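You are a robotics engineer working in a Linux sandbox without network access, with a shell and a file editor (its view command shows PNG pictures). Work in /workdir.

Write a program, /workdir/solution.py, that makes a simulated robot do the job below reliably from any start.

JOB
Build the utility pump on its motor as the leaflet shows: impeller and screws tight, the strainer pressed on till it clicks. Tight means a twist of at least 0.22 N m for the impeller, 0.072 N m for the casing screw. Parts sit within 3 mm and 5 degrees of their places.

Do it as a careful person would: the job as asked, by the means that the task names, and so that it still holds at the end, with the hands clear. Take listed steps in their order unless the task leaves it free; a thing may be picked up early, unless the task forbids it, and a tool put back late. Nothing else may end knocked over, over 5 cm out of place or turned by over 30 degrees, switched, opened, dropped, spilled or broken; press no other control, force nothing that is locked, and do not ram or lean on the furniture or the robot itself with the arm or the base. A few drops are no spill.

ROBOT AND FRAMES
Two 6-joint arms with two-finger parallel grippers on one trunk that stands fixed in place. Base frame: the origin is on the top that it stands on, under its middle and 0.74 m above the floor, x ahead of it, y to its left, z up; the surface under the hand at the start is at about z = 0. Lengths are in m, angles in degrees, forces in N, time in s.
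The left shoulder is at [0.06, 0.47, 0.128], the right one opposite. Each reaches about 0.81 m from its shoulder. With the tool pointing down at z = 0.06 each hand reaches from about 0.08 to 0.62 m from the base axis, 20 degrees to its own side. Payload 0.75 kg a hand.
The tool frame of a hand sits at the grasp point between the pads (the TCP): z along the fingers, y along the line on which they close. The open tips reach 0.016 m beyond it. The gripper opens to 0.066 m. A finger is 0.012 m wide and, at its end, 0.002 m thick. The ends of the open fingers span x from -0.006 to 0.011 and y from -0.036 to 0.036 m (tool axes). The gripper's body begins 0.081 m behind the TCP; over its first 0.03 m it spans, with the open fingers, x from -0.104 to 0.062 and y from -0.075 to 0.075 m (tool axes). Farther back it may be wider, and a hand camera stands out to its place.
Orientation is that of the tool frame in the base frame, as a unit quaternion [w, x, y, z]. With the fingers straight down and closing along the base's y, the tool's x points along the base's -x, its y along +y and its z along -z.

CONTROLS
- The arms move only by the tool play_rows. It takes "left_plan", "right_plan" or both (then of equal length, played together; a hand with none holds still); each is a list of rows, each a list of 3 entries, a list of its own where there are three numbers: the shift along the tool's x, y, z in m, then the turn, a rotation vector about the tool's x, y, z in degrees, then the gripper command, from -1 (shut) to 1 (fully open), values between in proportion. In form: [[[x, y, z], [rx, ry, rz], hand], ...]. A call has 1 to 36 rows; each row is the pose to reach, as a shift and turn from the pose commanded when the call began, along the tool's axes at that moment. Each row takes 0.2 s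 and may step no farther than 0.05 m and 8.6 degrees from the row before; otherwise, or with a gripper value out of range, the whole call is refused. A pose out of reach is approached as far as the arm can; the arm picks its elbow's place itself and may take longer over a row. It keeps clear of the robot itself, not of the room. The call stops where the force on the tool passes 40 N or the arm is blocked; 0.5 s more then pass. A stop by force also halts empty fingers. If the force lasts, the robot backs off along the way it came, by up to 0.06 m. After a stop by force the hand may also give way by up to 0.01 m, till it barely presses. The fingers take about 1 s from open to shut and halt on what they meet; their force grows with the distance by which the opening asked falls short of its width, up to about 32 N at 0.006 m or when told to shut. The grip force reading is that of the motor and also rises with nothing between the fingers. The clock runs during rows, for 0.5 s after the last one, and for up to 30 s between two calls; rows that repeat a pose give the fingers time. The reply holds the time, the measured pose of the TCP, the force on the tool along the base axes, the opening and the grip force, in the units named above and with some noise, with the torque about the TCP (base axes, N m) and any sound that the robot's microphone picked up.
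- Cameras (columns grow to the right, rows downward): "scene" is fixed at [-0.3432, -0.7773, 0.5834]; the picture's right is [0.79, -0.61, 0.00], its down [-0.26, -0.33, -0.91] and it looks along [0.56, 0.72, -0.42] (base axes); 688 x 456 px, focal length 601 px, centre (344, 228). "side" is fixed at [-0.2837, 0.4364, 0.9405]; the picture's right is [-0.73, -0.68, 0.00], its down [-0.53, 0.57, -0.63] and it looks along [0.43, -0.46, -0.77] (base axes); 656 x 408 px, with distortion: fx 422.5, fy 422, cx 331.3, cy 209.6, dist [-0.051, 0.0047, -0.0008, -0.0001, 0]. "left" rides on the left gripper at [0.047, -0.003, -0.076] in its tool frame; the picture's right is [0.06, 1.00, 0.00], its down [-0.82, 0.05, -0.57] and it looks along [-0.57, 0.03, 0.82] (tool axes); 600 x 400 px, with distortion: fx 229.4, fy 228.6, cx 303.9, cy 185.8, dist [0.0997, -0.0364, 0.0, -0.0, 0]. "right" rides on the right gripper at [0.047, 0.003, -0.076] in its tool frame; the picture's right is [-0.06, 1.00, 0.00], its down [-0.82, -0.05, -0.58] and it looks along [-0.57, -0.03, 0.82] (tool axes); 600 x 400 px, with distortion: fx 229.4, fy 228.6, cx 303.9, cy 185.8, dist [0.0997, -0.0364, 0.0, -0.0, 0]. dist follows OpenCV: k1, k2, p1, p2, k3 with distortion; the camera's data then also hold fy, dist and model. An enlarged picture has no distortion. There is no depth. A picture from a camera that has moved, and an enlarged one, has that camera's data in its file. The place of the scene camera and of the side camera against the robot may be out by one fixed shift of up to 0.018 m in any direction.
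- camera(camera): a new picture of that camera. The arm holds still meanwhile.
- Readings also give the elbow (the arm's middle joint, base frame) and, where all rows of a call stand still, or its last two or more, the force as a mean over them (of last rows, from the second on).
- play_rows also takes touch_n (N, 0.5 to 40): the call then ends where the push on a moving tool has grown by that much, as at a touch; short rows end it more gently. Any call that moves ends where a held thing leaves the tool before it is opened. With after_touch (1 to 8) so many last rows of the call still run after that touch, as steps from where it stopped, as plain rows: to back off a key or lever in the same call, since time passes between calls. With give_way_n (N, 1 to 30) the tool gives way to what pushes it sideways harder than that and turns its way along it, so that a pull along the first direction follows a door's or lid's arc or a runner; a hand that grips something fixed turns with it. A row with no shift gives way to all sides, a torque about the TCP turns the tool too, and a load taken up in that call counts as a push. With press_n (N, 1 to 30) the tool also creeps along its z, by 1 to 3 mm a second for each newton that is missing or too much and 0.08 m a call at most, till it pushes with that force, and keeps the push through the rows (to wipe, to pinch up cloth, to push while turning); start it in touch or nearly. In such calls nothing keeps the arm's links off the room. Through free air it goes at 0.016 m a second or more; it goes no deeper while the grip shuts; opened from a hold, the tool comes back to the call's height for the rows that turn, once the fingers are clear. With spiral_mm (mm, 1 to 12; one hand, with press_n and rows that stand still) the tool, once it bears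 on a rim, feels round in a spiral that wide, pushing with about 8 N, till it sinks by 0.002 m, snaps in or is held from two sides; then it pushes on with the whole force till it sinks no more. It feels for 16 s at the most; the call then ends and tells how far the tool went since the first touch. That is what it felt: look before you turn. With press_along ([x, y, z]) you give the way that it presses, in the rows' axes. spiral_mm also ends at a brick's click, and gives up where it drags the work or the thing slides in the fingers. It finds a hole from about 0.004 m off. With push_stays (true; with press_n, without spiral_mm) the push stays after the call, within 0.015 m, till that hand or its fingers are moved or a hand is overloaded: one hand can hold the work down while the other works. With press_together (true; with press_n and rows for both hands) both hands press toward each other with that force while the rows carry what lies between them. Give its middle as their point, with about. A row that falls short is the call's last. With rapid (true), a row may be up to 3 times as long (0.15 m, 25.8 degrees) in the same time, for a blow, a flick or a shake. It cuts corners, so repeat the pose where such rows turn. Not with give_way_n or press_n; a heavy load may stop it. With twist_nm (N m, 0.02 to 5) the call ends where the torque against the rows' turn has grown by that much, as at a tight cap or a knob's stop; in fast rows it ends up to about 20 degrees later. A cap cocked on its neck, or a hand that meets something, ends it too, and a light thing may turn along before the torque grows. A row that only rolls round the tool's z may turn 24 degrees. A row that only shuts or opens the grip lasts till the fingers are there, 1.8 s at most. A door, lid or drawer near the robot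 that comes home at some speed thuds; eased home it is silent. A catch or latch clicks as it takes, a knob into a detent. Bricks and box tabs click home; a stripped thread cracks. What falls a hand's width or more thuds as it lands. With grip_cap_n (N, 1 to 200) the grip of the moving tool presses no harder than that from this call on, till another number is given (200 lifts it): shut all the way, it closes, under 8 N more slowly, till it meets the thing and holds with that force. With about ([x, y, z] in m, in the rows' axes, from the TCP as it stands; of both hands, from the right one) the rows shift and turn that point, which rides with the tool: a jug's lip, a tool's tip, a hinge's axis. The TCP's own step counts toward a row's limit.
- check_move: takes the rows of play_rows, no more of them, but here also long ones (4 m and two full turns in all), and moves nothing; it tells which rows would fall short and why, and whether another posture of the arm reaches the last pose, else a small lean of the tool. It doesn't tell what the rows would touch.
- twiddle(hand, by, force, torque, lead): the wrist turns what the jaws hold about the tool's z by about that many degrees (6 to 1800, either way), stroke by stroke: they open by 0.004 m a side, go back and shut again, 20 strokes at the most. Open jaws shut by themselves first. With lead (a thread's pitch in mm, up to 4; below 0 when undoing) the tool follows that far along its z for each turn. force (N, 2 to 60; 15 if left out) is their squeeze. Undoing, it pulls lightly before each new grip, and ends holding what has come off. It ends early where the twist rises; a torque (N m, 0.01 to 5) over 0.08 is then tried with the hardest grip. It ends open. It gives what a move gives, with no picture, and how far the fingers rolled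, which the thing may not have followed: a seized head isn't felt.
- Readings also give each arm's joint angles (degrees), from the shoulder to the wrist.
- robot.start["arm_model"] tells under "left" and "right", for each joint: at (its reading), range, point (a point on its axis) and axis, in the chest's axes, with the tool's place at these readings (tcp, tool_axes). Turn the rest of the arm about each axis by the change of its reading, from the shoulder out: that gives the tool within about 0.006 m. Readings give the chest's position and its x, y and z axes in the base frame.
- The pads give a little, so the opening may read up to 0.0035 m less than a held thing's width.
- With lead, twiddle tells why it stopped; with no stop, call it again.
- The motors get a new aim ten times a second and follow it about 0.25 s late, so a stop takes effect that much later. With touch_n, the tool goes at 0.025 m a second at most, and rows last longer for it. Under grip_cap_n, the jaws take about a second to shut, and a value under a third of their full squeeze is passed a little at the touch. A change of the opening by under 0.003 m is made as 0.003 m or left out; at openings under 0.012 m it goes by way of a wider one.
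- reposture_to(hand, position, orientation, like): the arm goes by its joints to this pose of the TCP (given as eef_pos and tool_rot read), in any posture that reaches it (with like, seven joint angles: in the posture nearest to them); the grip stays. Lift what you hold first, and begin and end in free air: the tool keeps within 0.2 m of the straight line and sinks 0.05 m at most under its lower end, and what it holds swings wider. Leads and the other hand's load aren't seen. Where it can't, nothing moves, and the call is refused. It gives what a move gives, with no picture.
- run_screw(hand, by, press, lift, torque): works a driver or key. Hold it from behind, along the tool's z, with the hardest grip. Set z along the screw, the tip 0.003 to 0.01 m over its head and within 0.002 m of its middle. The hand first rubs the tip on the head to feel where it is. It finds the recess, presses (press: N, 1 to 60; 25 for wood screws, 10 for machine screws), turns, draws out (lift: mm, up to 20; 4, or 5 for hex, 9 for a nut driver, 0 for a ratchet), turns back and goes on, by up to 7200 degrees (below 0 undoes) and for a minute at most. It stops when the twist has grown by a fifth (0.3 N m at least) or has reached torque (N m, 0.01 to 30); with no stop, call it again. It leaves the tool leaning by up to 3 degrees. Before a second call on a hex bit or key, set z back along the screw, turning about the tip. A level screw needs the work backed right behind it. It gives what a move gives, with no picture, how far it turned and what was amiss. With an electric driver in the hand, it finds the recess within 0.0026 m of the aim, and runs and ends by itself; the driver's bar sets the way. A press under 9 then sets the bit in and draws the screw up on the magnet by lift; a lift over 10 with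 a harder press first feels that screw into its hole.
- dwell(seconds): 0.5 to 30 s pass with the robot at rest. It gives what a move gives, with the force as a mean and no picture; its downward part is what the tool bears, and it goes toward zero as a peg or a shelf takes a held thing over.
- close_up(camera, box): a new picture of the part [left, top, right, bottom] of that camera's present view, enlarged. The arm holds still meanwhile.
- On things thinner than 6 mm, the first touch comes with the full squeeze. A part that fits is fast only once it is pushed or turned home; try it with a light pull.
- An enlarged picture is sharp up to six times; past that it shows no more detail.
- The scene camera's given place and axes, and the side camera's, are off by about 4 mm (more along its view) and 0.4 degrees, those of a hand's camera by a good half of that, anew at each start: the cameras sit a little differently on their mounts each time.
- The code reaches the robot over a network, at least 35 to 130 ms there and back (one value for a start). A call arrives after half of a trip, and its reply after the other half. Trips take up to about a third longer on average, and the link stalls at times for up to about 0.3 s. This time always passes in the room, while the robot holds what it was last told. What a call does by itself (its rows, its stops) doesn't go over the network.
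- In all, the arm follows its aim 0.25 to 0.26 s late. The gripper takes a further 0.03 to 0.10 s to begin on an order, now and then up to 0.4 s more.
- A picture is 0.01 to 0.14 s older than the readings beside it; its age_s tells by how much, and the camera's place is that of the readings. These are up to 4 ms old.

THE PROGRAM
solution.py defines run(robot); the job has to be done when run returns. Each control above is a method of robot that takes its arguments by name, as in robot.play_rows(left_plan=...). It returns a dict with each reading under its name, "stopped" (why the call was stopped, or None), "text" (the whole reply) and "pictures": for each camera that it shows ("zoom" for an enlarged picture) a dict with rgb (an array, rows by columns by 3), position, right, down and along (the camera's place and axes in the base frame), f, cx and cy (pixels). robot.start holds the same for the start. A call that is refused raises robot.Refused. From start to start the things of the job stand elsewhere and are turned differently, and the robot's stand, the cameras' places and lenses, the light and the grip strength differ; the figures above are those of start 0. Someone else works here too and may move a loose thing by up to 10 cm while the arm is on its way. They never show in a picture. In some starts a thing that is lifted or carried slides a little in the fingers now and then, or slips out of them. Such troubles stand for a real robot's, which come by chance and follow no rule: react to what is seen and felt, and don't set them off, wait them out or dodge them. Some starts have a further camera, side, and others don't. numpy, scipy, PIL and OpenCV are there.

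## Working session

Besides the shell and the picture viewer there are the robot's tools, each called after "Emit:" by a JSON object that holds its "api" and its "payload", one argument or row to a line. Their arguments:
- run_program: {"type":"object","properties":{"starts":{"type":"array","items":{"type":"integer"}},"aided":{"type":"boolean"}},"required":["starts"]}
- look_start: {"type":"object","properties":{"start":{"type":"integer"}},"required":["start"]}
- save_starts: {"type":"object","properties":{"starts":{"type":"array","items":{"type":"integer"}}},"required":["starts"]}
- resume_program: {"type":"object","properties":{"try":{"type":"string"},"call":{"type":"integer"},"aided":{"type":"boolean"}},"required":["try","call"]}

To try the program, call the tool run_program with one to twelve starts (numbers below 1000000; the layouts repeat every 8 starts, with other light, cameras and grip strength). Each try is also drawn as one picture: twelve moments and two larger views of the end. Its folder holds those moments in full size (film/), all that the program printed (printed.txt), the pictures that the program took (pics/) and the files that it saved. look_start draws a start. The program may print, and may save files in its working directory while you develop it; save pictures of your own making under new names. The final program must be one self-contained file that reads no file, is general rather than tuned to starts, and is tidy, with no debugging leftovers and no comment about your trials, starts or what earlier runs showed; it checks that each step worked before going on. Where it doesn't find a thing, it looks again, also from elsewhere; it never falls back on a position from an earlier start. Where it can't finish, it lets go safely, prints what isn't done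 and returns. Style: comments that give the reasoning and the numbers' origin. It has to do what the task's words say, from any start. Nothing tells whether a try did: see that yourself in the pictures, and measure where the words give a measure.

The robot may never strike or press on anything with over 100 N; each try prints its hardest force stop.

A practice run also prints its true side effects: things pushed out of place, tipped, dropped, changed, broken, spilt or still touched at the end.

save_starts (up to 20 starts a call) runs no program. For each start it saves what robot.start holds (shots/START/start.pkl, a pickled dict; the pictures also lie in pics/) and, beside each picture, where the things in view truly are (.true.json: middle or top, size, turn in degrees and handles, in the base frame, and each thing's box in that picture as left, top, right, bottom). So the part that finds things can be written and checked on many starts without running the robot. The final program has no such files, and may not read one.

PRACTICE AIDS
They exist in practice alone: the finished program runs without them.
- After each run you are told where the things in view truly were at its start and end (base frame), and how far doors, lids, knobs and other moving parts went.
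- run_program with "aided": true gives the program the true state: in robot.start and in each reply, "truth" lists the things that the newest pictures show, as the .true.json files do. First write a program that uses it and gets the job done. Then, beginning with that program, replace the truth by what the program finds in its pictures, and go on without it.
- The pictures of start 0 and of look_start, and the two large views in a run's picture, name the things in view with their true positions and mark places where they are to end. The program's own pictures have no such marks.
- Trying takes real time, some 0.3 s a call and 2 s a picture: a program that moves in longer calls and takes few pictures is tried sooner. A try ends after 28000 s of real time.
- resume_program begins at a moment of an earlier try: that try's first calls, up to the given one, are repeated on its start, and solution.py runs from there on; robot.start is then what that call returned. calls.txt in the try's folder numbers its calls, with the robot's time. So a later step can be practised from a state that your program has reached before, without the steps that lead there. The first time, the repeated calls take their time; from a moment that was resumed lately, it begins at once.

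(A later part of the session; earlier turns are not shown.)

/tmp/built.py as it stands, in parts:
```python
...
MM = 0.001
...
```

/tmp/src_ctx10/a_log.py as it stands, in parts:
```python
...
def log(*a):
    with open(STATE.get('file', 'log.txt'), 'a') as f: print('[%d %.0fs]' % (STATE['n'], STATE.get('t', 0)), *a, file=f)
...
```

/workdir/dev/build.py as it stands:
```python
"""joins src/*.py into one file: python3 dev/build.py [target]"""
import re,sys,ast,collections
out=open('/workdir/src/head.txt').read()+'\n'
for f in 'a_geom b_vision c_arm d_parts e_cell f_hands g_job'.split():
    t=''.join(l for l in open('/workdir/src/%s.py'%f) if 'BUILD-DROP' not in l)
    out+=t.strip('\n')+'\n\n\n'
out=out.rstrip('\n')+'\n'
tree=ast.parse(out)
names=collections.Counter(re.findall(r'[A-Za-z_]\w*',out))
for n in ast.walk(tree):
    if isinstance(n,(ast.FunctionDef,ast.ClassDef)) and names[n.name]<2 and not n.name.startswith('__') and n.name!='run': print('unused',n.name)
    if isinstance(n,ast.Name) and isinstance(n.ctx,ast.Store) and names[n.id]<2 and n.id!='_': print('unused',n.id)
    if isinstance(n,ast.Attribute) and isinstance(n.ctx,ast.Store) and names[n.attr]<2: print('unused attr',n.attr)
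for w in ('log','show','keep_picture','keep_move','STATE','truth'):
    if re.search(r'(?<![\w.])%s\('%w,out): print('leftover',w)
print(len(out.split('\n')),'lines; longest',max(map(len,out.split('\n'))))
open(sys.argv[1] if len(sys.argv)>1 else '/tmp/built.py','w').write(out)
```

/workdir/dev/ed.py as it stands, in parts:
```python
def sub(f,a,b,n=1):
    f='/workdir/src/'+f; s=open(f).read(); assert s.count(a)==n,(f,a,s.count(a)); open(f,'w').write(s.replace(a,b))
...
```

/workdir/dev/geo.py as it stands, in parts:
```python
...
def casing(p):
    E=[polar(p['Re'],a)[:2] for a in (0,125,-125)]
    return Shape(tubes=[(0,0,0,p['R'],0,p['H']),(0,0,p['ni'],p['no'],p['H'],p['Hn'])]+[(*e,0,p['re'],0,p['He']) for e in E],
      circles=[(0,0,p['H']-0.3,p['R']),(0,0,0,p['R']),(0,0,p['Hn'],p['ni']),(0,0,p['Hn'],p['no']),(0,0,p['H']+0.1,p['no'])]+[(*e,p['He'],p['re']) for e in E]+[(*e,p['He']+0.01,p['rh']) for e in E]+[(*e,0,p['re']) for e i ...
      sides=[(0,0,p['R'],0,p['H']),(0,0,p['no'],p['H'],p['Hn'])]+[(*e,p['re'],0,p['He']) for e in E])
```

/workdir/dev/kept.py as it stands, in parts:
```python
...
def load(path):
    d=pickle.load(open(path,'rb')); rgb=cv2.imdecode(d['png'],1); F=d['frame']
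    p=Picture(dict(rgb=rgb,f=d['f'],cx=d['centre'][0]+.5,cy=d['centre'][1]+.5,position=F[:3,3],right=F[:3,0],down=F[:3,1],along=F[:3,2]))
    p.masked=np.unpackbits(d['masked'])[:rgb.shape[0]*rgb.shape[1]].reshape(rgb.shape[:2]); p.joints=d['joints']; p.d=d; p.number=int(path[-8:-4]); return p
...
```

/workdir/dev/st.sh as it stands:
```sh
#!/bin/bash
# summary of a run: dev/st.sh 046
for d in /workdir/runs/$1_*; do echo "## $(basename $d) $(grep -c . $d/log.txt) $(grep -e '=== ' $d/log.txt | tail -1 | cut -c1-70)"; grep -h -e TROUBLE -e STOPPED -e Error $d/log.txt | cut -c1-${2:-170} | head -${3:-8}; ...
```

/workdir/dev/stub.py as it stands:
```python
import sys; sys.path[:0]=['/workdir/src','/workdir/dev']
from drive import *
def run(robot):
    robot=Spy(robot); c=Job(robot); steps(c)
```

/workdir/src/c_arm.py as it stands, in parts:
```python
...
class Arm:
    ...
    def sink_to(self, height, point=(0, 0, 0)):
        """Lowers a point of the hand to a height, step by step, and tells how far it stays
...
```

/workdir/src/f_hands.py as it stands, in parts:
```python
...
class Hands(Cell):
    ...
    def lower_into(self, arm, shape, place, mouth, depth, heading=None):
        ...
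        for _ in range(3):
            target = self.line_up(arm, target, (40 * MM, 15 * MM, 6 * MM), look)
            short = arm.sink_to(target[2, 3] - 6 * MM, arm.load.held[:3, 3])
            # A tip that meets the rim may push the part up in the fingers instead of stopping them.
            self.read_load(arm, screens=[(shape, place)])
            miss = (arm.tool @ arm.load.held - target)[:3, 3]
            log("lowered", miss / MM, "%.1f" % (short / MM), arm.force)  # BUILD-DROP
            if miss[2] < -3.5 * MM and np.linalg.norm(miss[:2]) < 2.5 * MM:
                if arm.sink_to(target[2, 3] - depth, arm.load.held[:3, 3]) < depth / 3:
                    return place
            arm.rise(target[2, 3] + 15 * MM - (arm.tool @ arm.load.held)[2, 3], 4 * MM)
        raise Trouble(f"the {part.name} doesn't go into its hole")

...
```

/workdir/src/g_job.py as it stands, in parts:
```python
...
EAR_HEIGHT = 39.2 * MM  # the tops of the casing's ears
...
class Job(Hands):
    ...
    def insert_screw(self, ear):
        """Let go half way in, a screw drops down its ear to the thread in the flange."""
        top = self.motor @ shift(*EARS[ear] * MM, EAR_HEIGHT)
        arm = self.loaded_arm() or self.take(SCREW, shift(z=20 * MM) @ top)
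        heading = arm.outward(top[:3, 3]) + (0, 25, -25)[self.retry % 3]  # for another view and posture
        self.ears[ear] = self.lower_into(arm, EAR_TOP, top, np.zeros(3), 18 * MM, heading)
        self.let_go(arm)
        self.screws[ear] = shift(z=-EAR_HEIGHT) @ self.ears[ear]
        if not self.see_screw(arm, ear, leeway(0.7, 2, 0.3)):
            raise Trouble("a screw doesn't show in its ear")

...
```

```bash
cd /workdir; cp -r src /tmp/src_ctx11; python3 - <<'E'
import sys; sys.path.insert(0,'dev')
from ed import *
sub('src/g_job.py','''"""Let go half way in, a screw drops down its ear to the thread in the flange."""''','''"""It is let go only 3 mm over the thread in the flange, as a long fall may jolt the casing."""''')
sub('src/g_job.py','np.zeros(3), 18 * MM, heading)','np.zeros(3), EAR_HEIGHT - 3 * MM, heading)')
sub('src/f_hands.py','''                if arm.sink_to(target[2, 3] - depth, arm.load.held[:3, 3]) < depth / 3:
                    return place''','''                short = arm.sink_to(target[2, 3] - depth, arm.load.held[:3, 3])
                log("sunk", (arm.tool @ arm.load.held - target)[:3, 3] / MM, "%.1f" % (short / MM), arm.force)  # BUILD-DROP
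                if depth - short > min(2 / 3 * depth, 12 * MM):  # from there on, the hole guides it
                    return place''')
E
cp dev/stub.py solution.py; python3 dev/build.py; cat dev/sess.py | head -70
```

```text
2176 lines; longest 132
import sys; sys.path[:0]=['/workdir/src','/workdir/dev']
import pickle,os,glob,importlib,copyreg
from a_log import *
import d_parts
def _part(n): return getattr(d_parts,{'MOTOR_TOP':'MOTOR'}.get(n,n))
def _red(p): return _part,([k for k,v in vars(d_parts).items() if v is p][0],)
copyreg.pickle(d_parts.Part,_red)
def save(c,tag,**extra):
    robots=[a.robot for a in c.arms]
    for a in c.arms: a.robot=None
    pickle.dump((c,STATE['n'],extra),open('ck_%s.pkl'%tag,'wb')); log('CHECKPOINT',tag,'call',STATE['n'])
    for a,r in zip(c.arms,robots): a.robot=r
def restore(robot,run,tag):
    c,n,extra=pickle.load(open(glob.glob('/workdir/runs/%s*/ck_%s.pkl'%(run,tag))[0],'rb')); STATE['n']=n
    for a in c.arms: a.robot=robot; a.note(robot.start)
    return c
def truth(robot,name):
    import numpy as np
    return [(np.array(t['centre']),t['yaw'],t['tilt']) for t in robot.truth if t['name']==name]Traceback (most recent call last):
  File "<stdin>", line 3, in <module>
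  File "/workdir/dev/ed.py", line 2, in sub
    f='/workdir/src/'+f; s=open(f).read(); assert s.count(a)==n,(f,a,s.count(a)); open(f,'w').write(s.replace(a,b))
                           ~~~~^^^
FileNotFoundError: [Errno 2] No such file or directory: '/workdir/src/src/g_job.py'
```

```bash
cd /workdir; python3 - <<'E'
import sys; sys.path.insert(0,'dev')
from ed import *
sub('g_job.py','''"""Let go half way in, a screw drops down its ear to the thread in the flange."""''','''"""It is let go only 3 mm over the thread in the flange, as a long fall may jolt the casing."""''')
sub('g_job.py','np.zeros(3), 18 * MM, heading)','np.zeros(3), EAR_HEIGHT - 3 * MM, heading)')
sub('f_hands.py','''                if arm.sink_to(target[2, 3] - depth, arm.load.held[:3, 3]) < depth / 3:
                    return place''','''                short = arm.sink_to(target[2, 3] - depth, arm.load.held[:3, 3])
                log("sunk", (arm.tool @ arm.load.held - target)[:3, 3] / MM, "%.1f" % (short / MM), arm.force)  # BUILD-DROP
                if depth - short > min(2 / 3 * depth, 12 * MM):  # from there on, the hole guides it
                    return place''')
E
cp dev/stub.py solution.py; python3 dev/build.py; cat src/a_log.py
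```

```text
2177 lines; longest 132
import os, sys, time, pickle, numpy as np, cv2
np.set_printoptions(precision=2, suppress=True, linewidth=220)
STATE = dict(n=0, robot=None, t0=time.time(), pics=0)
def log(*a):
    with open(STATE.get('file', 'log.txt'), 'a') as f: print('[%d %.0fs]' % (STATE['n'], STATE.get('t', 0)), *a, file=f)
def remarks(r):
    return [l for l in r['text'].split('\n') if l and not l.startswith(('left_', 'right_', 'chest', 't:', 'stops so far', 'left joints', 'right joints'))]
class Spy:
    """counts calls"""
    def __init__(s, robot):
        s.r = robot; s.start = robot.start; s.Refused = robot.Refused; s.truth = robot.start.get('truth'); STATE['robot'] = s
    def __getattr__(s, k):
        f = getattr(s.r, k)
        def g(**kw):
            r = f(**kw); STATE['n'] += 1
            if 't' in r: STATE['t'] = r['t']
            if r.get('truth'): s.truth = r['truth']
            if k not in ('close_up', 'camera') and remarks(r) and remarks(r) != ['every row is in reach']: log(k, remarks(r))
            return r
        return g
def keep_picture(arm, picture):
    picture.number = STATE['n']
    os.makedirs('kept', exist_ok=True)
    pickle.dump(dict(hand=arm.name, joints=picture.joints, frame=picture.frame, mount=arm.mount, opening=arm.opening, f=picture.f, centre=picture.centre,
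                     values=arm.calibration.values.copy(), png=cv2.imencode('.png', picture.rgb)[1], masked=np.packbits(picture.masked)), open('kept/%04d.pkl' % STATE['n'], 'wb'))
def show(picture, items, tag=''):
    from dbg import draw
    os.makedirs('seen', exist_ok=True)
    im = np.ascontiguousarray(draw(picture, items, flip=True))
    cv2.putText(im, '%s %s' % (getattr(picture, 'number', ''), tag), (5, 18), 0, 0.55, (255, 0, 255), 2)
    STATE['pics'] += 1
    cv2.imwrite('seen/%04d_%03d.jpg' % (getattr(picture, 'number', 0), STATE['pics']), im[..., ::-1], [1, 90])
def keep_move(arm, piece):
    with open('moves.txt', 'a') as f:
        print(STATE['n'], arm.name, len(piece), *('%.3f' % v for v in np.degrees(np.r_[arm.aim, arm.joints])), '%.4f' % arm.opening, *arm.force, *arm.torque, file=f)
def log_screws():
    r = STATE['robot']
    if r and r.truth: log('YAW', [t['yaw'] for t in r.truth if t['name'] == 'casing screw'])
```

Emit:
{"api": "run_program", "payload": {
  "starts": [70,71,72,73,74,75,76,77,78,79,82,90]
}}

```text
start 70: the program ran to its end; ended at 1224 s after 872 calls; force stops 0; side effects: none; picture: runs/063_start70/film.png
truly, at the start (base frame, m): seal seat middle [0.107, 0.207, 0.005], turned -118.0 degrees; shaft seal middle [0.058, 0.297, 0.006], turned -61.0 degrees; casing gasket middle [0.265, 0.391, 0.016], turned -97.0 degrees; volute casing middle [0.233, -0.204, 0.025], turned -71.0 degrees; impeller middle [0.03, 0.162, 0.006], turned -52.0 degrees; casing screw middle [0.077, -0.168, 0.029], turned -113.0 degrees; casing screw middle [0.062, -0.205, 0.029], turned -113.0 degrees; inlet strainer middle [0.204, -0.348, 0.012], turned -83.0 degrees; gasket rest middle [0.265, 0.391, 0.007], turned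 -97.0 degrees; stubby screwdriver middle [0.037, -0.312, 0.054], turned 81.0 degrees; driver holder middle [0.039, -0.315, 0.018], turned -89.0 degrees
truly, at the end (base frame, m): seal seat middle [0.176, 0.03, 0.105], turned -112.0 degrees; shaft seal middle [0.176, 0.03, 0.116], turned -45.0 degrees; casing gasket middle [0.176, 0.03, 0.102], turned -157.0 degrees; volute casing middle [0.185, 0.019, 0.129], turned -90.0 degrees; impeller middle [0.176, 0.03, 0.127], turned 112.0 degrees; casing screw middle [0.142, 0.079, 0.119], turned 30.0 degrees; casing screw middle [0.236, 0.03, 0.119], turned -51.0 degrees; inlet strainer middle [0.176, 0.031, 0.152], turned -46.0 degrees; gasket rest middle [0.264, 0.391, 0.007], turned -97.0 degrees; stubby screwdriver middle [0.038, -0.311, 0.054], turned 92.0 degrees; driver holder middle [0.039, -0.315, 0.018], turned -89.0 degrees; screw holder middle [0.077, -0.168, 0.012], turned -113.0 degrees

start 71: the program ran to its end; ended at 652 s after 512 calls; force stops 1, the hardest at 40 N; side effects: none; picture: runs/063_start71/film.png
truly, at the start (base frame, m): seal seat middle [0.036, 0.229, 0.005], turned -107.0 degrees; shaft seal middle [-0.038, 0.166, 0.006], turned -94.0 degrees; casing gasket middle [0.231, 0.377, 0.016], turned -128.0 degrees; volute casing middle [0.281, -0.207, 0.025], turned -89.0 degrees; impeller middle [0.257, 0.225, 0.006], turned -76.0 degrees; casing screw middle [0.017, -0.115, 0.029], turned -76.0 degrees; casing screw middle [0.027, -0.154, 0.029], turned -76.0 degrees; casing screw middle [0.037, -0.193, 0.029], turned -76.0 degrees; inlet strainer middle [0.228, -0.396, 0.012], turned -61.0 degrees; leaflet middle [0.476, 0.14, 0.133], turned -79.0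 degrees; gasket rest middle [0.231, 0.377, 0.007], turned -128.0 degrees; stubby screwdriver middle [0.05, -0.284, 0.054], turned 83.0 degrees; driver holder middle [0.052, -0.287, 0.018], turned -87.0 degrees
truly, at the end (base frame, m): seal seat middle [0.176, 0.03, 0.105], turned -85.0 degrees; shaft seal middle [0.176, 0.03, 0.116], turned -62.0 degrees; casing gasket middle [0.176, 0.029, 0.103], turned -174.0 degrees; volute casing middle [0.184, 0.018, 0.13], turned -91.0 degrees; impeller middle [0.176, 0.03, 0.127], turned 39.0 degrees; casing screw middle [0.017, -0.115, 0.029], turned -76.0 degrees; casing screw middle [0.027, -0.154, 0.029], turned -76.0 degrees; casing screw middle [0.229, -0.146, 0.003], turned -38.0 degrees; inlet strainer middle [0.228, -0.396, 0.012], turned -61.0 degrees; gasket rest middle [0.231, 0.377, 0.007], turned -128.0 degrees; stubby screwdriver middle [0.052, -0.285, 0.054], turned 110.0 degrees; driver holder middle [0.052, -0.287, 0.018], turned -87.0 degrees; leaflet middle [0.476, 0.14, 0.133], turned -79.0 degrees; screw holder middle [0.027, -0.154, 0.012], turned -76.0 degrees
Trying to put the first screw in: the screw doesn't show in the fingers as it should.
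Trying to put the first screw in: the screw doesn't show in the fingers as it should.
Trying to put the first screw in: the hole for the screw doesn't show.
Trying to put the first screw in: something holds the right hand back.
Trying to put the first screw in: the screw doesn't show in the fingers as it should.
Trying to put the first screw in: the hole for the screw doesn't show.
FAILED step 6
Trying to put down what is held: the right arm was stopped on its way.
Trying to put down what is held: the right arm finds no clear way.
Trying to put down what is held: the right arm finds no clear way.
Trying to put down what is held: the right arm finds no clear way.
Trying to put down what is held: the right arm finds no clear way.
Trying to put down what is held: the right arm finds no clear way.
Trying to park the right arm: the right arm finds no clear way.

start 72: the program ran to its end; ended at 1352 s after 1355 calls; force stops 1, the hardest at 40 N; side effects: none; picture: runs/063_start72/film.png
truly, at the start (base frame, m): seal seat middle [0.115, 0.262, 0.005], turned -109.0 degrees; shaft seal middle [0.004, 0.246, 0.006], turned -70.0 degrees; casing gasket middle [0.201, 0.363, 0.016], turned -90.0 degrees; volute casing middle [0.29, -0.226, 0.025], turned -85.0 degrees; impeller middle [0.11, 0.167, 0.006], turned -81.0 degrees; casing screw middle [0.072, -0.126, 0.029], turned -109.0 degrees; casing screw middle [0.059, -0.163, 0.029], turned -109.0 degrees; casing screw middle [0.046, -0.201, 0.029], turned -109.0 degrees; inlet strainer middle [0.256, -0.388, 0.012], turned -78.0 degrees; leaflet middle [0.408, 0.126, 0.133], turned -85.0 degrees; gasket rest middle [0.201, 0.363, 0.007], turned -90.0 degrees; screw holder middle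 [0.059, -0.163, 0.012], turned -109.0 degrees; stubby screwdriver middle [0.038, -0.299, 0.054], turned 97.0 degrees; driver holder middle [0.04, -0.302, 0.018], turned -73.0 degrees
truly, at the end (base frame, m): seal seat middle [0.176, 0.03, 0.105], turned -110.0 degrees; shaft seal middle [0.176, 0.03, 0.116], turned -42.0 degrees; casing gasket middle [0.176, 0.029, 0.102], turned -159.0 degrees; volute casing middle [0.184, 0.018, 0.129], turned -90.0 degrees; impeller middle [0.176, 0.03, 0.127], turned 68.0 degrees; casing screw middle [0.142, 0.079, 0.124], turned -122.0 degrees; casing screw middle [0.064, 0.065, 0.003], turned -74.0 degrees; casing screw middle [0.236, 0.03, 0.124], turned -66.0 degrees; inlet strainer middle [0.256, -0.388, 0.012], turned -78.0 degrees; gasket rest middle [0.201, 0.363, 0.007], turned -90.0 degrees; stubby screwdriver middle [0.038, -0.299, 0.054], turned 97.0 degrees; driver holder middle [0.04, -0.302, 0.018], turned -73.0 degrees; leaflet middle [0.408, 0.126, 0.133], turned -85.0 degrees; screw holder middle [0.059, -0.163, 0.012], turned -109.0 degrees
Trying to put the second screw in: the screw doesn't go into its hole.
Trying to put the second screw in: a screw doesn't show in its ear.
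Trying to put the third screw in: the screw is nowhere to be seen.
Trying to put the third screw in: the screw is nowhere to be seen.
Trying to put the third screw in: the screw is nowhere to be seen.
Trying to put the third screw in: the left arm finds no clear way.
Trying to put the third screw in: the left arm finds no clear way.
Trying to put the third screw in: the left arm finds no clear way.
FAILED step 8

start 73: the program ran to its end; ended at 1435 s after 1064 calls; force stops 0; side effects: none; picture: runs/063_start73/film.png
truly, at the start (base frame, m): seal seat middle [0.008, 0.202, 0.005], turned -55.0 degrees; shaft seal middle [0.176, 0.189, 0.006], turned -99.0 degrees; casing gasket middle [0.249, 0.423, 0.016], turned -83.0 degrees; volute casing middle [0.189, -0.217, 0.025], turned -84.0 degrees; impeller middle [0.261, 0.263, 0.006], turned -94.0 degrees; casing screw middle [0.055, -0.118, 0.029], turned -82.0 degrees; casing screw middle [0.06, -0.158, 0.029], turned -82.0 degrees; casing screw middle [0.066, -0.198, 0.029], turned -82.0 degrees; inlet strainer middle [0.196, -0.399, 0.012], turned -112.0 degrees; gasket rest middle [0.249, 0.423, 0.007], turned -83.0 degrees; stubby screwdriver middle [0.02, -0.31, 0.054], turned 61.0 degrees; driver holder middle [0.02, -0.313, 0.018], turned -109.0 degrees
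truly, at the end (base frame, m): seal seat middle [0.176, 0.03, 0.105], turned -29.0 degrees; shaft seal middle [0.176, 0.03, 0.116], turned -107.0 degrees; casing gasket middle [0.176, 0.03, 0.102], turned -157.0 degrees; volute casing middle [0.185, 0.019, 0.129], turned -90.0 degrees; impeller middle [0.176, 0.03, 0.127], turned 20.0 degrees; casing screw middle [0.142, -0.019, 0.119], turned -133.0 degrees; casing screw middle [0.142, 0.079, 0.119], turned 98.0 degrees; casing screw middle [0.236, 0.03, 0.119], turned 30.0 degrees; inlet strainer middle [0.176, 0.031, 0.152], turned -74.0 degrees; gasket rest middle [0.249, 0.423, 0.007], turned -83.0 degrees; stubby screwdriver middle [0.022, -0.308, 0.054], turned 72.0 degrees; driver holder middle [0.02, -0.313, 0.018], turned -109.0 degrees; screw holder middle [0.06, -0.158, 0.012], turned -82.0 degrees
Trying to check the first screw: the screwdriver has shifted in the fingers.

start 74: the program ran to its end; ended at 1264 s after 984 calls; force stops 0; side effects: none; picture: runs/063_start74/film.png
truly, at the start (base frame, m): seal seat middle [0.016, 0.224, 0.005], turned -117.0 degrees; shaft seal middle [-0.083, 0.243, 0.006], turned -115.0 degrees; casing gasket middle [0.202, 0.328, 0.016], turned -91.0 degrees; volute casing middle [0.175, -0.173, 0.025], turned -73.0 degrees; impeller middle [0.098, 0.315, 0.006], turned -79.0 degrees; casing screw middle [-0.007, -0.103, 0.029], turned -58.0 degrees; casing screw middle [0.015, -0.137, 0.029], turned -58.0 degrees; casing screw middle [0.036, -0.171, 0.029], turned -58.0 degrees; inlet strainer middle [0.139, -0.339, 0.012], turned -66.0 degrees; leaflet middle [0.393, 0.154, 0.133], turned -90.0 degrees; gasket rest middle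 [0.202, 0.328, 0.007], turned -91.0 degrees; stubby screwdriver middle [0.026, -0.298, 0.054], turned 78.0 degrees; bearing box middle [0.611, -0.42, 0.04], turned -96.0 degrees; driver holder middle [0.027, -0.302, 0.018], turned -93.0 degrees
truly, at the end (base frame, m): seal seat middle [0.126, 0.08, 0.105], turned -98.0 degrees; shaft seal middle [0.126, 0.08, 0.116], turned -77.0 degrees; casing gasket middle [0.125, 0.08, 0.102], turned -163.0 degrees; volute casing middle [0.135, 0.069, 0.129], turned -90.0 degrees; impeller middle [0.126, 0.08, 0.127], turned 57.0 degrees; casing screw middle [0.092, 0.129, 0.119], turned -165.0 degrees; casing screw middle [0.186, 0.08, 0.119], turned 66.0 degrees; casing screw middle [0.092, 0.031, 0.119], turned 72.0 degrees; inlet strainer middle [0.126, 0.081, 0.152], turned -40.0 degrees; gasket rest middle [0.202, 0.328, 0.007], turned -91.0 degrees; stubby screwdriver middle [0.026, -0.296, 0.054], turned 90.0 degrees; leaflet middle [0.393, 0.154, 0.133], turned -90.0 degrees; driver holder middle [0.027, -0.301, 0.018], turned -93.0 degrees; bearing box middle [0.611, -0.42, 0.04], turned -96.0 degrees
Trying to tighten the first screw: the fingers came down on the screwdriver.

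start 75: the program ran to its end; ended at 859 s after 768 calls; force stops 0; side effects: none; picture: runs/063_start75/film.png
truly, at the start (base frame, m): seal seat middle [0.017, 0.243, 0.005], turned -60.0 degrees; shaft seal middle [0.064, 0.308, 0.006], turned -68.0 degrees; casing gasket middle [0.202, 0.353, 0.016], turned -91.0 degrees; volute casing middle [0.23, -0.197, 0.025], turned -76.0 degrees; impeller middle [0.028, 0.124, 0.006], turned -103.0 degrees; casing screw middle [0.041, -0.136, 0.029], turned -55.0 degrees; casing screw middle [0.064, -0.169, 0.029], turned -55.0 degrees; casing screw middle [0.087, -0.201, 0.029], turned -55.0 degrees; inlet strainer middle [0.194, -0.35, 0.012], turned -104.0 degrees; gasket rest middle [0.202, 0.353, 0.007], turned -91.0 degrees; stubby screwdriver middle [0.064, -0.308, 0.054], turned 52.0 degrees; driver holder middle [0.064, -0.312, 0.018], turned -118.0 degrees
truly, at the end (base frame, m): seal seat middle [0.176, 0.03, 0.105], turned -34.0 degrees; shaft seal middle [0.176, 0.03, 0.116], turned -55.0 degrees; casing gasket middle [0.176, 0.03, 0.102], turned -162.0 degrees; volute casing middle [0.187, 0.032, 0.132], turned -87.0 degrees; impeller middle [0.176, 0.03, 0.127], turned 39.0 degrees; casing screw middle [0.041, -0.136, 0.029], turned -55.0 degrees; casing screw middle [0.064, -0.169, 0.029], turned -55.0 degrees; casing screw middle [0.087, -0.201, 0.029], turned -55.0 degrees; inlet strainer middle [0.194, -0.35, 0.012], turned -104.0 degrees; gasket rest middle [0.202, 0.352, 0.007], turned -91.0 degrees; stubby screwdriver middle [0.064, -0.308, 0.054], turned 52.0 degrees; driver holder middle [0.064, -0.312, 0.018], turned -118.0 degrees; screw holder middle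 [0.064, -0.169, 0.012], turned -55.0 degrees; leaflet middle [0.449, -0.073, 0.133], turned -93.0 degrees
Trying to fit the casing: the right arm was stopped on its way.
Trying to fit the casing: the casing doesn't show on the motor as it should.
Trying to fit the casing: the left arm was stopped on its way.
Trying to fit the casing: the casing is nowhere to be seen.
Trying to fit the casing: the casing is nowhere to be seen.
Trying to fit the casing: the casing is nowhere to be seen.
FAILED step 5

start 76: the program ran to its end; ended at 1353 s after 987 calls; force stops 0; side effects: none; picture: runs/063_start76/film.png
truly, at the start (base frame, m): seal seat middle [0.024, 0.257, 0.005], turned -53.0 degrees; shaft seal middle [0.137, 0.185, 0.006], turned -53.0 degrees; casing gasket middle [0.268, 0.395, 0.016], turned -85.0 degrees; volute casing middle [0.294, -0.206, 0.025], turned -81.0 degrees; impeller middle [0.149, 0.254, 0.006], turned -116.0 degrees; casing screw middle [0.038, -0.095, 0.029], turned -108.0 degrees; casing screw middle [0.026, -0.133, 0.029], turned -108.0 degrees; casing screw middle [0.013, -0.171, 0.029], turned -108.0 degrees; inlet strainer middle [0.189, -0.363, 0.012], turned -59.0 degrees; gasket rest middle [0.268, 0.395, 0.007], turned -85.0 degrees; stubby screwdriver middle [0.063, -0.309, 0.054], turned 87.0 degrees; driver holder middle [0.065, -0.312, 0.018], turned -83.0 degrees; leaflet middle [0.492, 0.158, 0.133], turned -105.0 degrees
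truly, at the end (base frame, m): seal seat middle [0.176, 0.03, 0.105], turned -30.0 degrees; shaft seal middle [0.176, 0.03, 0.116], turned -54.0 degrees; casing gasket middle [0.176, 0.03, 0.102], turned -158.0 degrees; volute casing middle [0.185, 0.019, 0.129], turned -89.0 degrees; impeller middle [0.176, 0.03, 0.127], turned 16.0 degrees; casing screw middle [0.142, -0.019, 0.119], turned 8.0 degrees; casing screw middle [0.142, 0.079, 0.119], turned 46.0 degrees; casing screw middle [0.236, 0.03, 0.119], turned -35.0 degrees; inlet strainer middle [0.176, 0.031, 0.152], turned -21.0 degrees; gasket rest middle [0.268, 0.395, 0.007], turned -85.0 degrees; stubby screwdriver middle [0.064, -0.308, 0.054], turned 102.0 degrees; driver holder middle [0.065, -0.312, 0.018], turned -83.0 degrees; leaflet middle [0.492, 0.158, 0.133], turned -105.0 degrees

start 77: the program ran to its end; ended at 1337 s after 903 calls; force stops 0; side effects: none; picture: runs/063_start77/film.png
truly, at the start (base frame, m): seal seat middle [0.197, -0.154, 0.005], turned 93.0 degrees; shaft seal middle [0.112, -0.061, 0.006], turned 96.0 degrees; casing gasket middle [0.137, -0.291, 0.016], turned 116.0 degrees; volute casing middle [0.016, 0.265, 0.025], turned 106.0 degrees; impeller middle [0.032, -0.11, 0.006], turned 116.0 degrees; casing screw middle [0.271, 0.126, 0.029], turned 121.0 degrees; casing screw middle [0.251, 0.161, 0.029], turned 121.0 degrees; casing screw middle [0.23, 0.195, 0.029], turned 121.0 degrees; inlet strainer middle [0.175, 0.374, 0.012], turned 74.0 degrees; screw holder middle [0.251, 0.161, 0.012], turned 121.0 degrees; gasket rest middle [0.137, -0.291, 0.007], turned 116.0 degrees; stubby screwdriver middle [0.245, 0.461, 0.054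], turned -95.0 degrees; driver holder middle [0.243, 0.464, 0.018], turned 95.0 degrees
truly, at the end (base frame, m): seal seat middle [0.124, 0.07, 0.105], turned 110.0 degrees; shaft seal middle [0.124, 0.07, 0.116], turned 99.0 degrees; casing gasket middle [0.124, 0.069, 0.102], turned 166.0 degrees; volute casing middle [0.115, 0.081, 0.129], turned 90.0 degrees; impeller middle [0.124, 0.07, 0.127], turned -102.0 degrees; casing screw middle [0.064, 0.07, 0.119], turned -119.0 degrees; casing screw middle [0.158, 0.021, 0.119], turned -40.0 degrees; casing screw middle [0.158, 0.119, 0.119], turned -68.0 degrees; inlet strainer middle [0.124, 0.069, 0.152], turned 38.0 degrees; stubby screwdriver middle [0.245, 0.459, 0.054], turned -107.0 degrees; driver holder middle [0.243, 0.464, 0.018], turned 95.0 degrees; gasket rest middle [0.137, -0.291, 0.007], turned 116.0 degrees; screw holder middle [0.251, 0.161, 0.012], turned 121.0 degrees

start 78: the program ran to its end; ended at 1388 s after 974 calls; force stops 0; side effects: none; picture: runs/063_start78/film.png
truly, at the start (base frame, m): seal seat middle [0.107, 0.207, 0.005], turned -118.0 degrees; shaft seal middle [0.058, 0.297, 0.006], turned -61.0 degrees; casing gasket middle [0.265, 0.391, 0.016], turned -97.0 degrees; volute casing middle [0.233, -0.204, 0.025], turned -71.0 degrees; impeller middle [0.03, 0.162, 0.006], turned -52.0 degrees; casing screw middle [0.093, -0.132, 0.029], turned -113.0 degrees; casing screw middle [0.077, -0.168, 0.029], turned -113.0 degrees; casing screw middle [0.062, -0.205, 0.029], turned -113.0 degrees; inlet strainer middle [0.204, -0.348, 0.012], turned -83.0 degrees; gasket rest middle [0.265, 0.391, 0.007], turned -97.0 degrees; stubby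 screwdriver middle [0.037, -0.312, 0.054], turned 81.0 degrees; driver holder middle [0.039, -0.315, 0.018], turned -89.0 degrees
truly, at the end (base frame, m): seal seat middle [0.176, 0.03, 0.105], turned -112.0 degrees; shaft seal middle [0.176, 0.03, 0.116], turned -45.0 degrees; casing gasket middle [0.176, 0.03, 0.102], turned -157.0 degrees; volute casing middle [0.185, 0.019, 0.129], turned -90.0 degrees; impeller middle [0.176, 0.03, 0.127], turned 112.0 degrees; casing screw middle [0.142, -0.019, 0.119], turned -56.0 degrees; casing screw middle [0.142, 0.079, 0.119], turned 28.0 degrees; casing screw middle [0.236, 0.03, 0.119], turned 2.0 degrees; inlet strainer middle [0.176, 0.031, 0.152], turned -45.0 degrees; gasket rest middle [0.265, 0.391, 0.007], turned -97.0 degrees; stubby screwdriver middle [0.038, -0.311, 0.054], turned 97.0 degrees; driver holder middle [0.039, -0.315, 0.018], turned -89.0 degrees; screw holder middle [0.077, -0.168, 0.012], turned -113.0 degrees

start 79: the program ran to its end; ended at 626 s after 507 calls; force stops 0; side effects: none; picture: runs/063_start79/film.png
truly, at the start (base frame, m): seal seat middle [0.036, 0.229, 0.005], turned -107.0 degrees; shaft seal middle [-0.038, 0.166, 0.006], turned -94.0 degrees; casing gasket middle [0.231, 0.377, 0.016], turned -128.0 degrees; volute casing middle [0.281, -0.207, 0.025], turned -89.0 degrees; impeller middle [0.257, 0.225, 0.006], turned -76.0 degrees; casing screw middle [0.017, -0.115, 0.029], turned -76.0 degrees; casing screw middle [0.027, -0.154, 0.029], turned -76.0 degrees; casing screw middle [0.037, -0.193, 0.029], turned -76.0 degrees; inlet strainer middle [0.228, -0.396, 0.012], turned -61.0 degrees; leaflet middle [0.476, 0.14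, 0.133], turned -79.0 degrees; gasket rest middle [0.231, 0.377, 0.007], turned -128.0 degrees; screw holder middle [0.027, -0.154, 0.012], turned -76.0 degrees; stubby screwdriver middle [0.05, -0.284, 0.054], turned 83.0 degrees; driver holder middle [0.052, -0.287, 0.018], turned -87.0 degrees
truly, at the end (base frame, m): seal seat middle [0.176, 0.03, 0.105], turned -85.0 degrees; casing gasket middle [0.176, 0.03, 0.102], turned -179.0 degrees; volute casing middle [0.184, 0.025, 0.133], turned -97.0 degrees; impeller middle [0.176, 0.03, 0.127], turned 41.0 degrees; casing screw middle [0.017, -0.115, 0.029], turned -76.0 degrees; casing screw middle [0.027, -0.154, 0.029], turned -88.0 degrees; inlet strainer middle [0.228, -0.396, 0.012], turned -61.0 degrees; gasket rest middle [0.231, 0.377, 0.007], turned -128.0 degrees; stubby screwdriver middle [0.05, -0.284, 0.054], turned 83.0 degrees; driver holder middle [0.052, -0.287, 0.018], turned -87.0 degrees; leaflet middle [0.476, 0.14, 0.133], turned -79.0 degrees; screw holder middle [0.027, -0.154, 0.012], turned -76.0 degrees
Trying to put the second screw in: the hole for the screw doesn't show.
Trying to put the second screw in: the hole for the screw doesn't show.
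Trying to put the second screw in: the hole for the screw doesn't show.
Trying to put the second screw in: the hole for the screw doesn't show.
Trying to put the second screw in: the hole for the screw doesn't show.
Trying to put the second screw in: the hole for the screw doesn't show.
FAILED step 7

start 82: the program ran to its end; ended at 1348 s after 1004 calls; force stops 0; side effects: none; picture: runs/063_start82/film.png
truly, at the start (base frame, m): seal seat middle [0.016, 0.224, 0.005], turned -117.0 degrees; shaft seal middle [-0.083, 0.243, 0.006], turned -115.0 degrees; casing gasket middle [0.202, 0.328, 0.016], turned -91.0 degrees; volute casing middle [0.175, -0.173, 0.025], turned -73.0 degrees; impeller middle [0.098, 0.315, 0.006], turned -79.0 degrees; casing screw middle [-0.007, -0.103, 0.029], turned -58.0 degrees; casing screw middle [0.015, -0.137, 0.029], turned -58.0 degrees; casing screw middle [0.036, -0.171, 0.029], turned -58.0 degrees; inlet strainer middle [0.139, -0.339, 0.012], turned -66.0 degrees; gasket rest middle [0.202, 0.328, 0.007], turned -91.0 degrees; leaflet middle [0.393, 0.154, 0.133], turned -90.0 degrees; stubby screwdriver middle [0.026, -0.298, 0.054], turned 78.0 degrees; bearing box middle [0.611, -0.42, 0.04], turned -96.0 degrees; driver holder middle [0.027, -0.302, 0.018], turned -93.0 degrees
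truly, at the end (base frame, m): seal seat middle [0.126, 0.08, 0.105], turned -98.0 degrees; shaft seal middle [0.126, 0.08, 0.116], turned -73.0 degrees; casing gasket middle [0.126, 0.08, 0.102], turned -163.0 degrees; volute casing middle [0.134, 0.069, 0.129], turned -91.0 degrees; impeller middle [0.126, 0.08, 0.127], turned 63.0 degrees; casing screw middle [0.092, 0.031, 0.119], turned 131.0 degrees; casing screw middle [0.092, 0.129, 0.119], turned 152.0 degrees; casing screw middle [0.186, 0.08, 0.119], turned 106.0 degrees; inlet strainer middle [0.126, 0.08, 0.152], turned -40.0 degrees; gasket rest middle [0.202, 0.328, 0.007], turned -91.0 degrees; stubby screwdriver middle [0.026, -0.296, 0.054], turned 98.0 degrees; leaflet middle [0.393, 0.154, 0.133], turned -90.0 degrees; driver holder middle [0.027, -0.302, 0.018], turned -93.0 degrees; bearing box middle [0.611, -0.42, 0.04], turned -96.0 degrees
Trying to put the second screw in: the fingers came down on the screw.

start 90: the program ran to its end; ended at 1520 s after 1049 calls; force stops 0; side effects: none; picture: runs/063_start90/film.png
truly, at the start (base frame, m): seal seat middle [0.016, 0.224, 0.005], turned -117.0 degrees; shaft seal middle [-0.083, 0.243, 0.006], turned -115.0 degrees; casing gasket middle [0.202, 0.328, 0.016], turned -91.0 degrees; volute casing middle [0.175, -0.173, 0.025], turned -73.0 degrees; impeller middle [0.098, 0.315, 0.006], turned -79.0 degrees; casing screw middle [-0.007, -0.103, 0.029], turned -58.0 degrees; casing screw middle [0.015, -0.137, 0.029], turned -58.0 degrees; casing screw middle [0.036, -0.171, 0.029], turned -58.0 degrees; inlet strainer middle [0.139, -0.339, 0.012], turned -66.0 degrees; leaflet middle [0.393, 0.154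, 0.133], turned -90.0 degrees; gasket rest middle [0.202, 0.328, 0.007], turned -91.0 degrees; stubby screwdriver middle [0.026, -0.298, 0.054], turned 78.0 degrees; bearing box middle [0.611, -0.42, 0.04], turned -96.0 degrees; driver holder middle [0.027, -0.302, 0.018], turned -93.0 degrees
truly, at the end (base frame, m): seal seat middle [0.126, 0.08, 0.105], turned -82.0 degrees; shaft seal middle [0.126, 0.08, 0.116], turned -74.0 degrees; casing gasket middle [0.126, 0.081, 0.102], turned -163.0 degrees; volute casing middle [0.135, 0.069, 0.129], turned -89.0 degrees; impeller middle [0.126, 0.08, 0.127], turned 58.0 degrees; casing screw middle [0.186, 0.08, 0.119], turned 62.0 degrees; inlet strainer middle [0.126, 0.081, 0.152], turned -41.0 degrees; gasket rest middle [0.202, 0.328, 0.007], turned -91.0 degrees; stubby screwdriver middle [0.025, -0.298, 0.054], turned 79.0 degrees; leaflet middle [0.393, 0.154, 0.133], turned -90.0 degrees; driver holder middle [0.026, -0.301, 0.018], turned -92.0 degrees; bearing box middle [0.611, -0.42, 0.04], turned -96.0 degrees
Trying to put the second screw in: the left arm was stopped on its way.
Trying to put the third screw in: the right arm was stopped on its way.
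```

```bash
cd /workdir; dev/st.sh 063 150 7; echo; grep -h " sunk" runs/063_*/log.txt | cut -c1-90
```

```text
## 063_start70 772 [872 1224s] === END True cpu 66
[224 272s] STOPPED [   0.07   -1.32   -0.42   -0.15    0.1  -186.36] [-0.3  3.7  0. ]
[701 955s] STOPPED [ -0.04  -0.37  -1.17   0.23   0.75 101.46] [-1.2 -3.8 -2. ]
[740 1041s] STOPPED [  0.38  -0.74  -0.22   0.1    0.6  136.08] [-0.1  2.4  2.2]
[755 1072s] STOPPED [-0.03 -0.39 -0.03  0.1   0.58 33.87] [-0.3  0.3  0. ]
[770 1100s] STOPPED [ 0.26 -0.39 -0.51  0.27  0.49 58.22] [-1.8 -3.3 -2.4]
[784 1118s] STOPPED [  0.24  -0.96   0.19   0.25   0.24 129.47] [1.  8.2 5.5]
[797 1137s] STOPPED [ 0.25 -0.44 -0.55  0.25  0.67 64.11] [-0.3  0.8  1.2]
## 063_start71 550 [512 652s] === END False cpu 51
[221 282s] STOPPED [  -0.04   -1.14   -0.68   -0.16    0.09 -182.54] [ 0.7 -1.2  1.3]
[388 494s] TROUBLE put the first screw in the screw doesn't show in the fingers as it should
[393 499s] TROUBLE put the first screw in the screw doesn't show in the fingers as it should
[398 505s] TROUBLE put the first screw in the hole for the screw doesn't show
[424 543s] TROUBLE put the first screw in something holds the right hand back
[430 550s] TROUBLE put the first screw in the screw doesn't show in the fingers as it should
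[435 556s] TROUBLE put the first screw in the hole for the screw doesn't show
## 063_start72 1203 [1355 1349s] === END False cpu 232
[262 320s] STOPPED [   0.18   -1.18   -0.38   -0.18   -0.16 -197.74] [ 0.8 -0.9 -0.7]
[467 568s] TROUBLE put the second screw in the screw doesn't go into its hole
[488 593s] STOPPED [ 0.04 -1.58 -0.85 -0.04  0.3  -0.16] [ 3.42 14.38  4.37]
[490 595s] TROUBLE put the second screw in a screw doesn't show in its ear
[716 818s] TROUBLE put the third screw in the screw is nowhere to be seen
[971 1026s] TROUBLE put the third screw in the screw is nowhere to be seen
[1230 1258s] TROUBLE put the third screw in the screw is nowhere to be seen
## 063_start73 923 [1064 1435s] === END True cpu 74
[236 279s] STOPPED [   0.19   -1.12   -0.43    0.05    0.21 -209.24] [ 2.4 -2.   1.7]
[808 1053s] STOPPED [  0.13  -0.5   -0.26   0.08   0.22 101.7 ] [-1.9 -3.8 -3.1]
[821 1082s] STOPPED [ 0.16 -0.43 -0.34  0.12  0.45 13.08] [-0.7 -1.5 -3.1]
[837 1118s] STOPPED [ 0.06 -0.45  0.14  0.26  0.43 32.42] [-1.4 -8.8 -5.9]
[860 1161s] STOPPED [-0.01 -0.74  0.08  0.38  0.5  21.12] [1.4 4.3 1.4]
[871 1178s] STOPPED [ 0.29 -0.35 -0.08  0.18  0.13 66.16] [0.1 4.  1.4]
[888 1205s] STOPPED [ 0.13 -0.52 -0.19  0.13  0.45 56.37] [-0.1 -1.2 -1. ]
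## 063_start74 866 [984 1264s] === END True cpu 84
[265 302s] STOPPED [   0.16   -1.11   -0.55    0.01    0.35 -183.66] [ 2.1 -1.4  0.6]
[755 914s] TROUBLE tighten the first screw the fingers came down on the screwdriver
[797 983s] STOPPED [   0.12   -0.76    0.16    0.24    0.06 -140.83] [ 1.2  0.2 -0.8]
[825 1044s] STOPPED [  0.14   0.27   0.3    0.07  -0.17 -13.13] [ 0.8 -3.1  4.2]
[840 1081s] STOPPED [  0.32  -0.51  -0.16   0.23   0.4  -20.87] [ 0.4 -6.   4. ]
[854 1102s] STOPPED [   0.23   -0.5     0.1     0.14    0.36 -138.19] [ 1.  -0.5 -0.4]
[868 1120s] STOPPED [  0.25   0.37   0.29   0.01   0.06 -99.47] [ 1.2 -2.6  4.4]
## 063_start75 1272 [768 859s] === END False cpu 136
[279 332s] STOPPED [   0.11   -1.21   -0.55    0.1    -0.07 -192.21] [-0.1  2.2  0.3]
[372 453s] STOPPED [ 15.84  41.06 -63.01   0.43  19.83  29.46] [-0.5 -2.1 -1.7]
[372 453s] TROUBLE fit the casing the right arm was stopped on its way
[421 517s] TROUBLE fit the casing the casing doesn't show on the motor as it should
[443 548s] STOPPED [ 0.43 -2.12 -0.67 -0.2  -0.16 -0.05] [ 0.6 -3.7  1.8]
[443 548s] TROUBLE fit the casing the left arm was stopped on its way
[550 646s] TROUBLE fit the casing the casing is nowhere to be seen
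## 063_start76 786 [987 1353s] === END True cpu 68
[252 302s] STOPPED [   0.11   -1.14   -0.57    0.02    0.01 -186.42] [-0.8  2.5  0.3]
[824 1073s] STOPPED [ 0.41 -0.77 -0.35  0.16  0.38 77.52] [-2.4 -6.7 -3.8]
[850 1141s] STOPPED [ 0.17 -0.33 -0.14  0.23  0.52  8.51] [ -1.5 -10.4  -6.1]
[865 1176s] STOPPED [ 0.19 -0.75 -0.1   0.13  0.17 62.45] [0.3 2.2 0.5]
[882 1212s] STOPPED [  0.29  -0.69  -0.01   0.04  -0.1  115.15] [-2.3 -6.9 -3.8]
[896 1238s] STOPPED [ 0.37 -0.22 -0.15  0.24  0.23 60.24] [ -2.  -11.2  -6.4]
[909 1260s] STOPPED [ 0.24 -0.65 -0.18  0.29  0.35 20.14] [0.5 3.  1.6]
## 063_start77 796 [903 1337s] === END True cpu 69
[223 302s] STOPPED [   0.22   -1.11   -0.54    0.05    0.3  -193.29] [0.1 2.3 0.4]
[729 1029s] STOPPED [  0.21  -0.68   0.32   0.28   0.5  -15.05] [ 0.2  4.9 -3.9]
[740 1049s] STOPPED [  0.21  -0.37  -0.11   0.07   0.56 -60.5 ] [ 0.   5.1 -3.4]
[756 1088s] STOPPED [  0.35  -0.48   0.19   0.22   0.02 -83.13] [ 2.3 -6.   3.7]
[773 1131s] STOPPED [ -0.02   0.27   0.47   0.03   0.08 -48.83] [-0.2  3.  -2.6]
[789 1165s] STOPPED [  0.49   0.28   0.36   0.38   0.19 -58.42] [-0.5  4.4 -2. ]
[816 1226s] STOPPED [  0.28  -0.55  -0.27   0.31   0.52 -36.71] [ 1.7 -6.   3.6]
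## 063_start78 827 [974 1388s] === END True cpu 69
[263 320s] STOPPED [   0.08   -1.23   -0.57   -0.18    0.42 -192.17] [ 1.2 -3.8  1.9]
[779 1045s] STOPPED [ 0.11 -0.77 -0.53  0.05  0.49 65.67] [-1.  -3.1 -1.2]
[816 1133s] STOPPED [ -0.08  -0.42  -0.7   -0.05  -0.02 138.17] [-2.1 -9.2 -5.1]
[851 1224s] STOPPED [ 0.08 -0.56 -0.08  0.19  0.08 90.68] [0.5 4.8 3. ]
[864 1244s] STOPPED [  0.38  -0.9    0.22   0.1    0.17 112.56] [-0.1  0.6 -0.3]
[877 1265s] STOPPED [ 0.29 -0.64 -0.36  0.12  0.42 39.  ] [-0.8 -7.5 -4.2]
[894 1289s] STOPPED [  0.13  -0.66   0.04   0.3    0.35 134.9 ] [-0.6  4.3  1.8]
## 063_start79 507 [507 626s] === END False cpu 58
[249 308s] STOPPED [   0.34   -1.15   -0.54   -0.14    0.18 -191.73] [0.1 3.1 0.2]
[428 532s] TROUBLE put the second screw in the hole for the screw doesn't show
[433 537s] TROUBLE put the second screw in the hole for the screw doesn't show
[438 543s] TROUBLE put the second screw in the hole for the screw doesn't show
[474 586s] TROUBLE put the second screw in the hole for the screw doesn't show
[479 591s] TROUBLE put the second screw in the hole for the screw doesn't show
[484 598s] TROUBLE put the second screw in the hole for the screw doesn't show
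## 063_start82 857 [1004 1348s] === END True cpu 79
[273 336s] STOPPED [  -0.01   -1.01   -0.27   -0.12   -0.14 -194.13] [0.3 0.5 0. ]
[454 568s] TROUBLE put the second screw in the fingers came down on the screw
[604 761s] STOPPED [ 0.46 -0.87 -0.76  0.28 -0.18 -9.34] [-0.5  2.8 -1.2]
[829 1102s] STOPPED [  0.39  -0.16  -0.6    0.18   0.53 -99.22] [-1.8  5.3 -4.2]
[843 1125s] STOPPED [  0.14   0.24   0.32   0.25  -0.01 -61.31] [-0.1  0.6  0.3]
[857 1150s] STOPPED [  0.29  -0.43   0.2    0.16   0.26 -46.98] [ 0.5 -6.   4.7]
[871 1173s] STOPPED [  0.25  -0.48  -0.19   0.2    0.47 -87.53] [-2.3  4.9 -3.1]
## 063_start90 941 [1049 1520s] === END True cpu 83
[275 347s] STOPPED [  -0.     -1.3    -0.31    0.29    0.43 -186.04] [0.1 3.1 0.6]
[484 630s] STOPPED [ -8.87 -35.45  30.67   1.92   5.66  -2.7 ] [ -0.9 -15.5   2.6]
[484 630s] TROUBLE put the second screw in the left arm was stopped on its way
[545 684s] STOPPED [ -9.36  24.38 -57.96   0.64  32.33 -28.15] [  1.7 -11.1  -2.5]
[545 684s] TROUBLE put the third screw in the right arm was stopped on its way
[694 920s] STOPPED [ 0.44 -0.9  -0.28  0.64 -0.06 -0.57] [ 0.1  2.4 -0.5]
[834 1155s] STOPPED [  0.26  -0.49  -0.3    0.22   0.57 -84.81] [-0.8  2.3 -2.2]

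[383 475s] sunk [ -0.35   1.07 -35.68] 0.5 [ 5.5 16.1  2.4]
[416 512s] sunk [ -0.85  -0.48 -36.99] -0.8 [ 2.5 17.3  2.7]
[451 549s] sunk [ -0.43  -0.84 -35.83] 0.4 [ 3.4 11.3  3. ]
[816 1155s] sunk [  0.07   0.26 -11.04] -0.0 [0.6 1.3 2.7]
[411 503s] sunk [ -0.39  -1.42 -36.4 ] -0.2 [ 6.4 16.3  2.9]
[487 592s] sunk [ -1.3    2.23 -35.61] 0.6 [ 4.  17.3  2.7]
[559 679s] sunk [ -0.7   -3.21 -37.04] -0.8 [1.8 0.1 4.3]
[408 499s] sunk [ -0.75  -0.07 -35.66] 0.5 [ 6.6 17.6  3.6]
[448 547s] sunk [ -1.46  -1.34 -36.02] 0.2 [ 4.2 15.8  1.6]
[485 587s] sunk [ -1.26  -0.84 -35.8 ] 0.4 [ 2.9 10.1  3.2]
[928 1264s] sunk [ -0.21   0.65 -11.2 ] -0.2 [0.3 1.6 4.2]
[1007 1363s] sunk [ -0.49   0.5  -10.63] 0.4 [0.4 0.4 3.2]
[424 503s] sunk [ -0.92  -0.61 -35.9 ] 0.3 [ 4.5 20.3  4.1]
[505 557s] sunk [ -0.72   0.81 -35.92] 0.3 [ 0.3 -1.6  3.6]
[541 601s] sunk [ -0.9   -0.66 -35.77] 0.4 [ 2.1 19.9  3.4]
[901 1160s] sunk [ -0.16  -0.03 -11.78] -0.8 [  7.6 -21.8   1.9]
[406 495s] sunk [  0.01   1.95 -35.76] 0.4 [ 5.5 13.6  1.7]
[442 536s] sunk [ -1.16   0.64 -35.81] 0.4 [ 4.3 18.5  4.1]
[479 574s] sunk [ -1.29  -1.03 -36.77] -0.6 [ 3.  12.9  3.9]
[927 1276s] sunk [ -0.69   0.06 -11.5 ] -0.5 [-0.6  1.   3.4]
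[393 531s] sunk [ -0.68  -0.46 -36.48] -0.3 [ 1.  -2.1  4.4]
[427 569s] sunk [ -0.82  -0.4  -36.01] 0.2 [  2.9 -11.    2.9]
[460 605s] sunk [ -1.12  -0.75 -37.32] -1.1 [ 0.7 -1.9  5.1]
[849 1270s] sunk [  0.94  -0.14 -10.83] 0.2 [1.3 2.1 3.4]
[414 512s] sunk [ -0.9    0.16 -35.73] 0.5 [ 7.2 15.9  2.9]
[451 556s] sunk [ -0.6   -0.75 -36.75] -0.5 [ 2.7 17.2  3.4]
[492 602s] sunk [ -0.98  -1.4  -35.89] 0.3 [ 2.4 14.2  1.8]
[914 1311s] sunk [ -0.39  -0.71 -11.48] -0.5 [0.7 1.4 2.8]
[406 508s] sunk [ -1.07   0.62 -35.95] 0.2 [ 4.6 15.   3.9]
[455 562s] sunk [ -0.39  -0.93 -17.65] 0.4 [1.1 0.4 7. ]
[503 619s] sunk [ -0.3    0.05 -18.56] -0.6 [1.5 1.1 3. ]
[432 538s] sunk [ -0.53  -1.51 -35.69] 0.5 [ 4.7 17.4  3.4]
[489 620s] sunk [  0.03  -0.31 -38.14] -1.9 [ 3.2 21.9  4. ]
[544 664s] sunk [ -1.21  -0.24 -36.16] 0.0 [ 2.4 19.2  3. ]
[917 1235s] sunk [ -0.59   0.6  -10.66] 0.3 [  8.6 -24.1   3. ]
[456 590s] sunk [  0.29   1.68 -37.4 ] -1.2 [ 5.2 20.3  3.7]
[502 652s] sunk [ -0.37   0.34 -36.1 ] 0.1 [0.6 0.1 4.2]
[581 738s] sunk [ -0.52  -1.02 -35.95] 0.2 [ 2.5 16.6  3.4]
[963 1406s] sunk [ -0.94  -0.37 -12.34] -1.3 [  6.9 -22.2   1.4]
```

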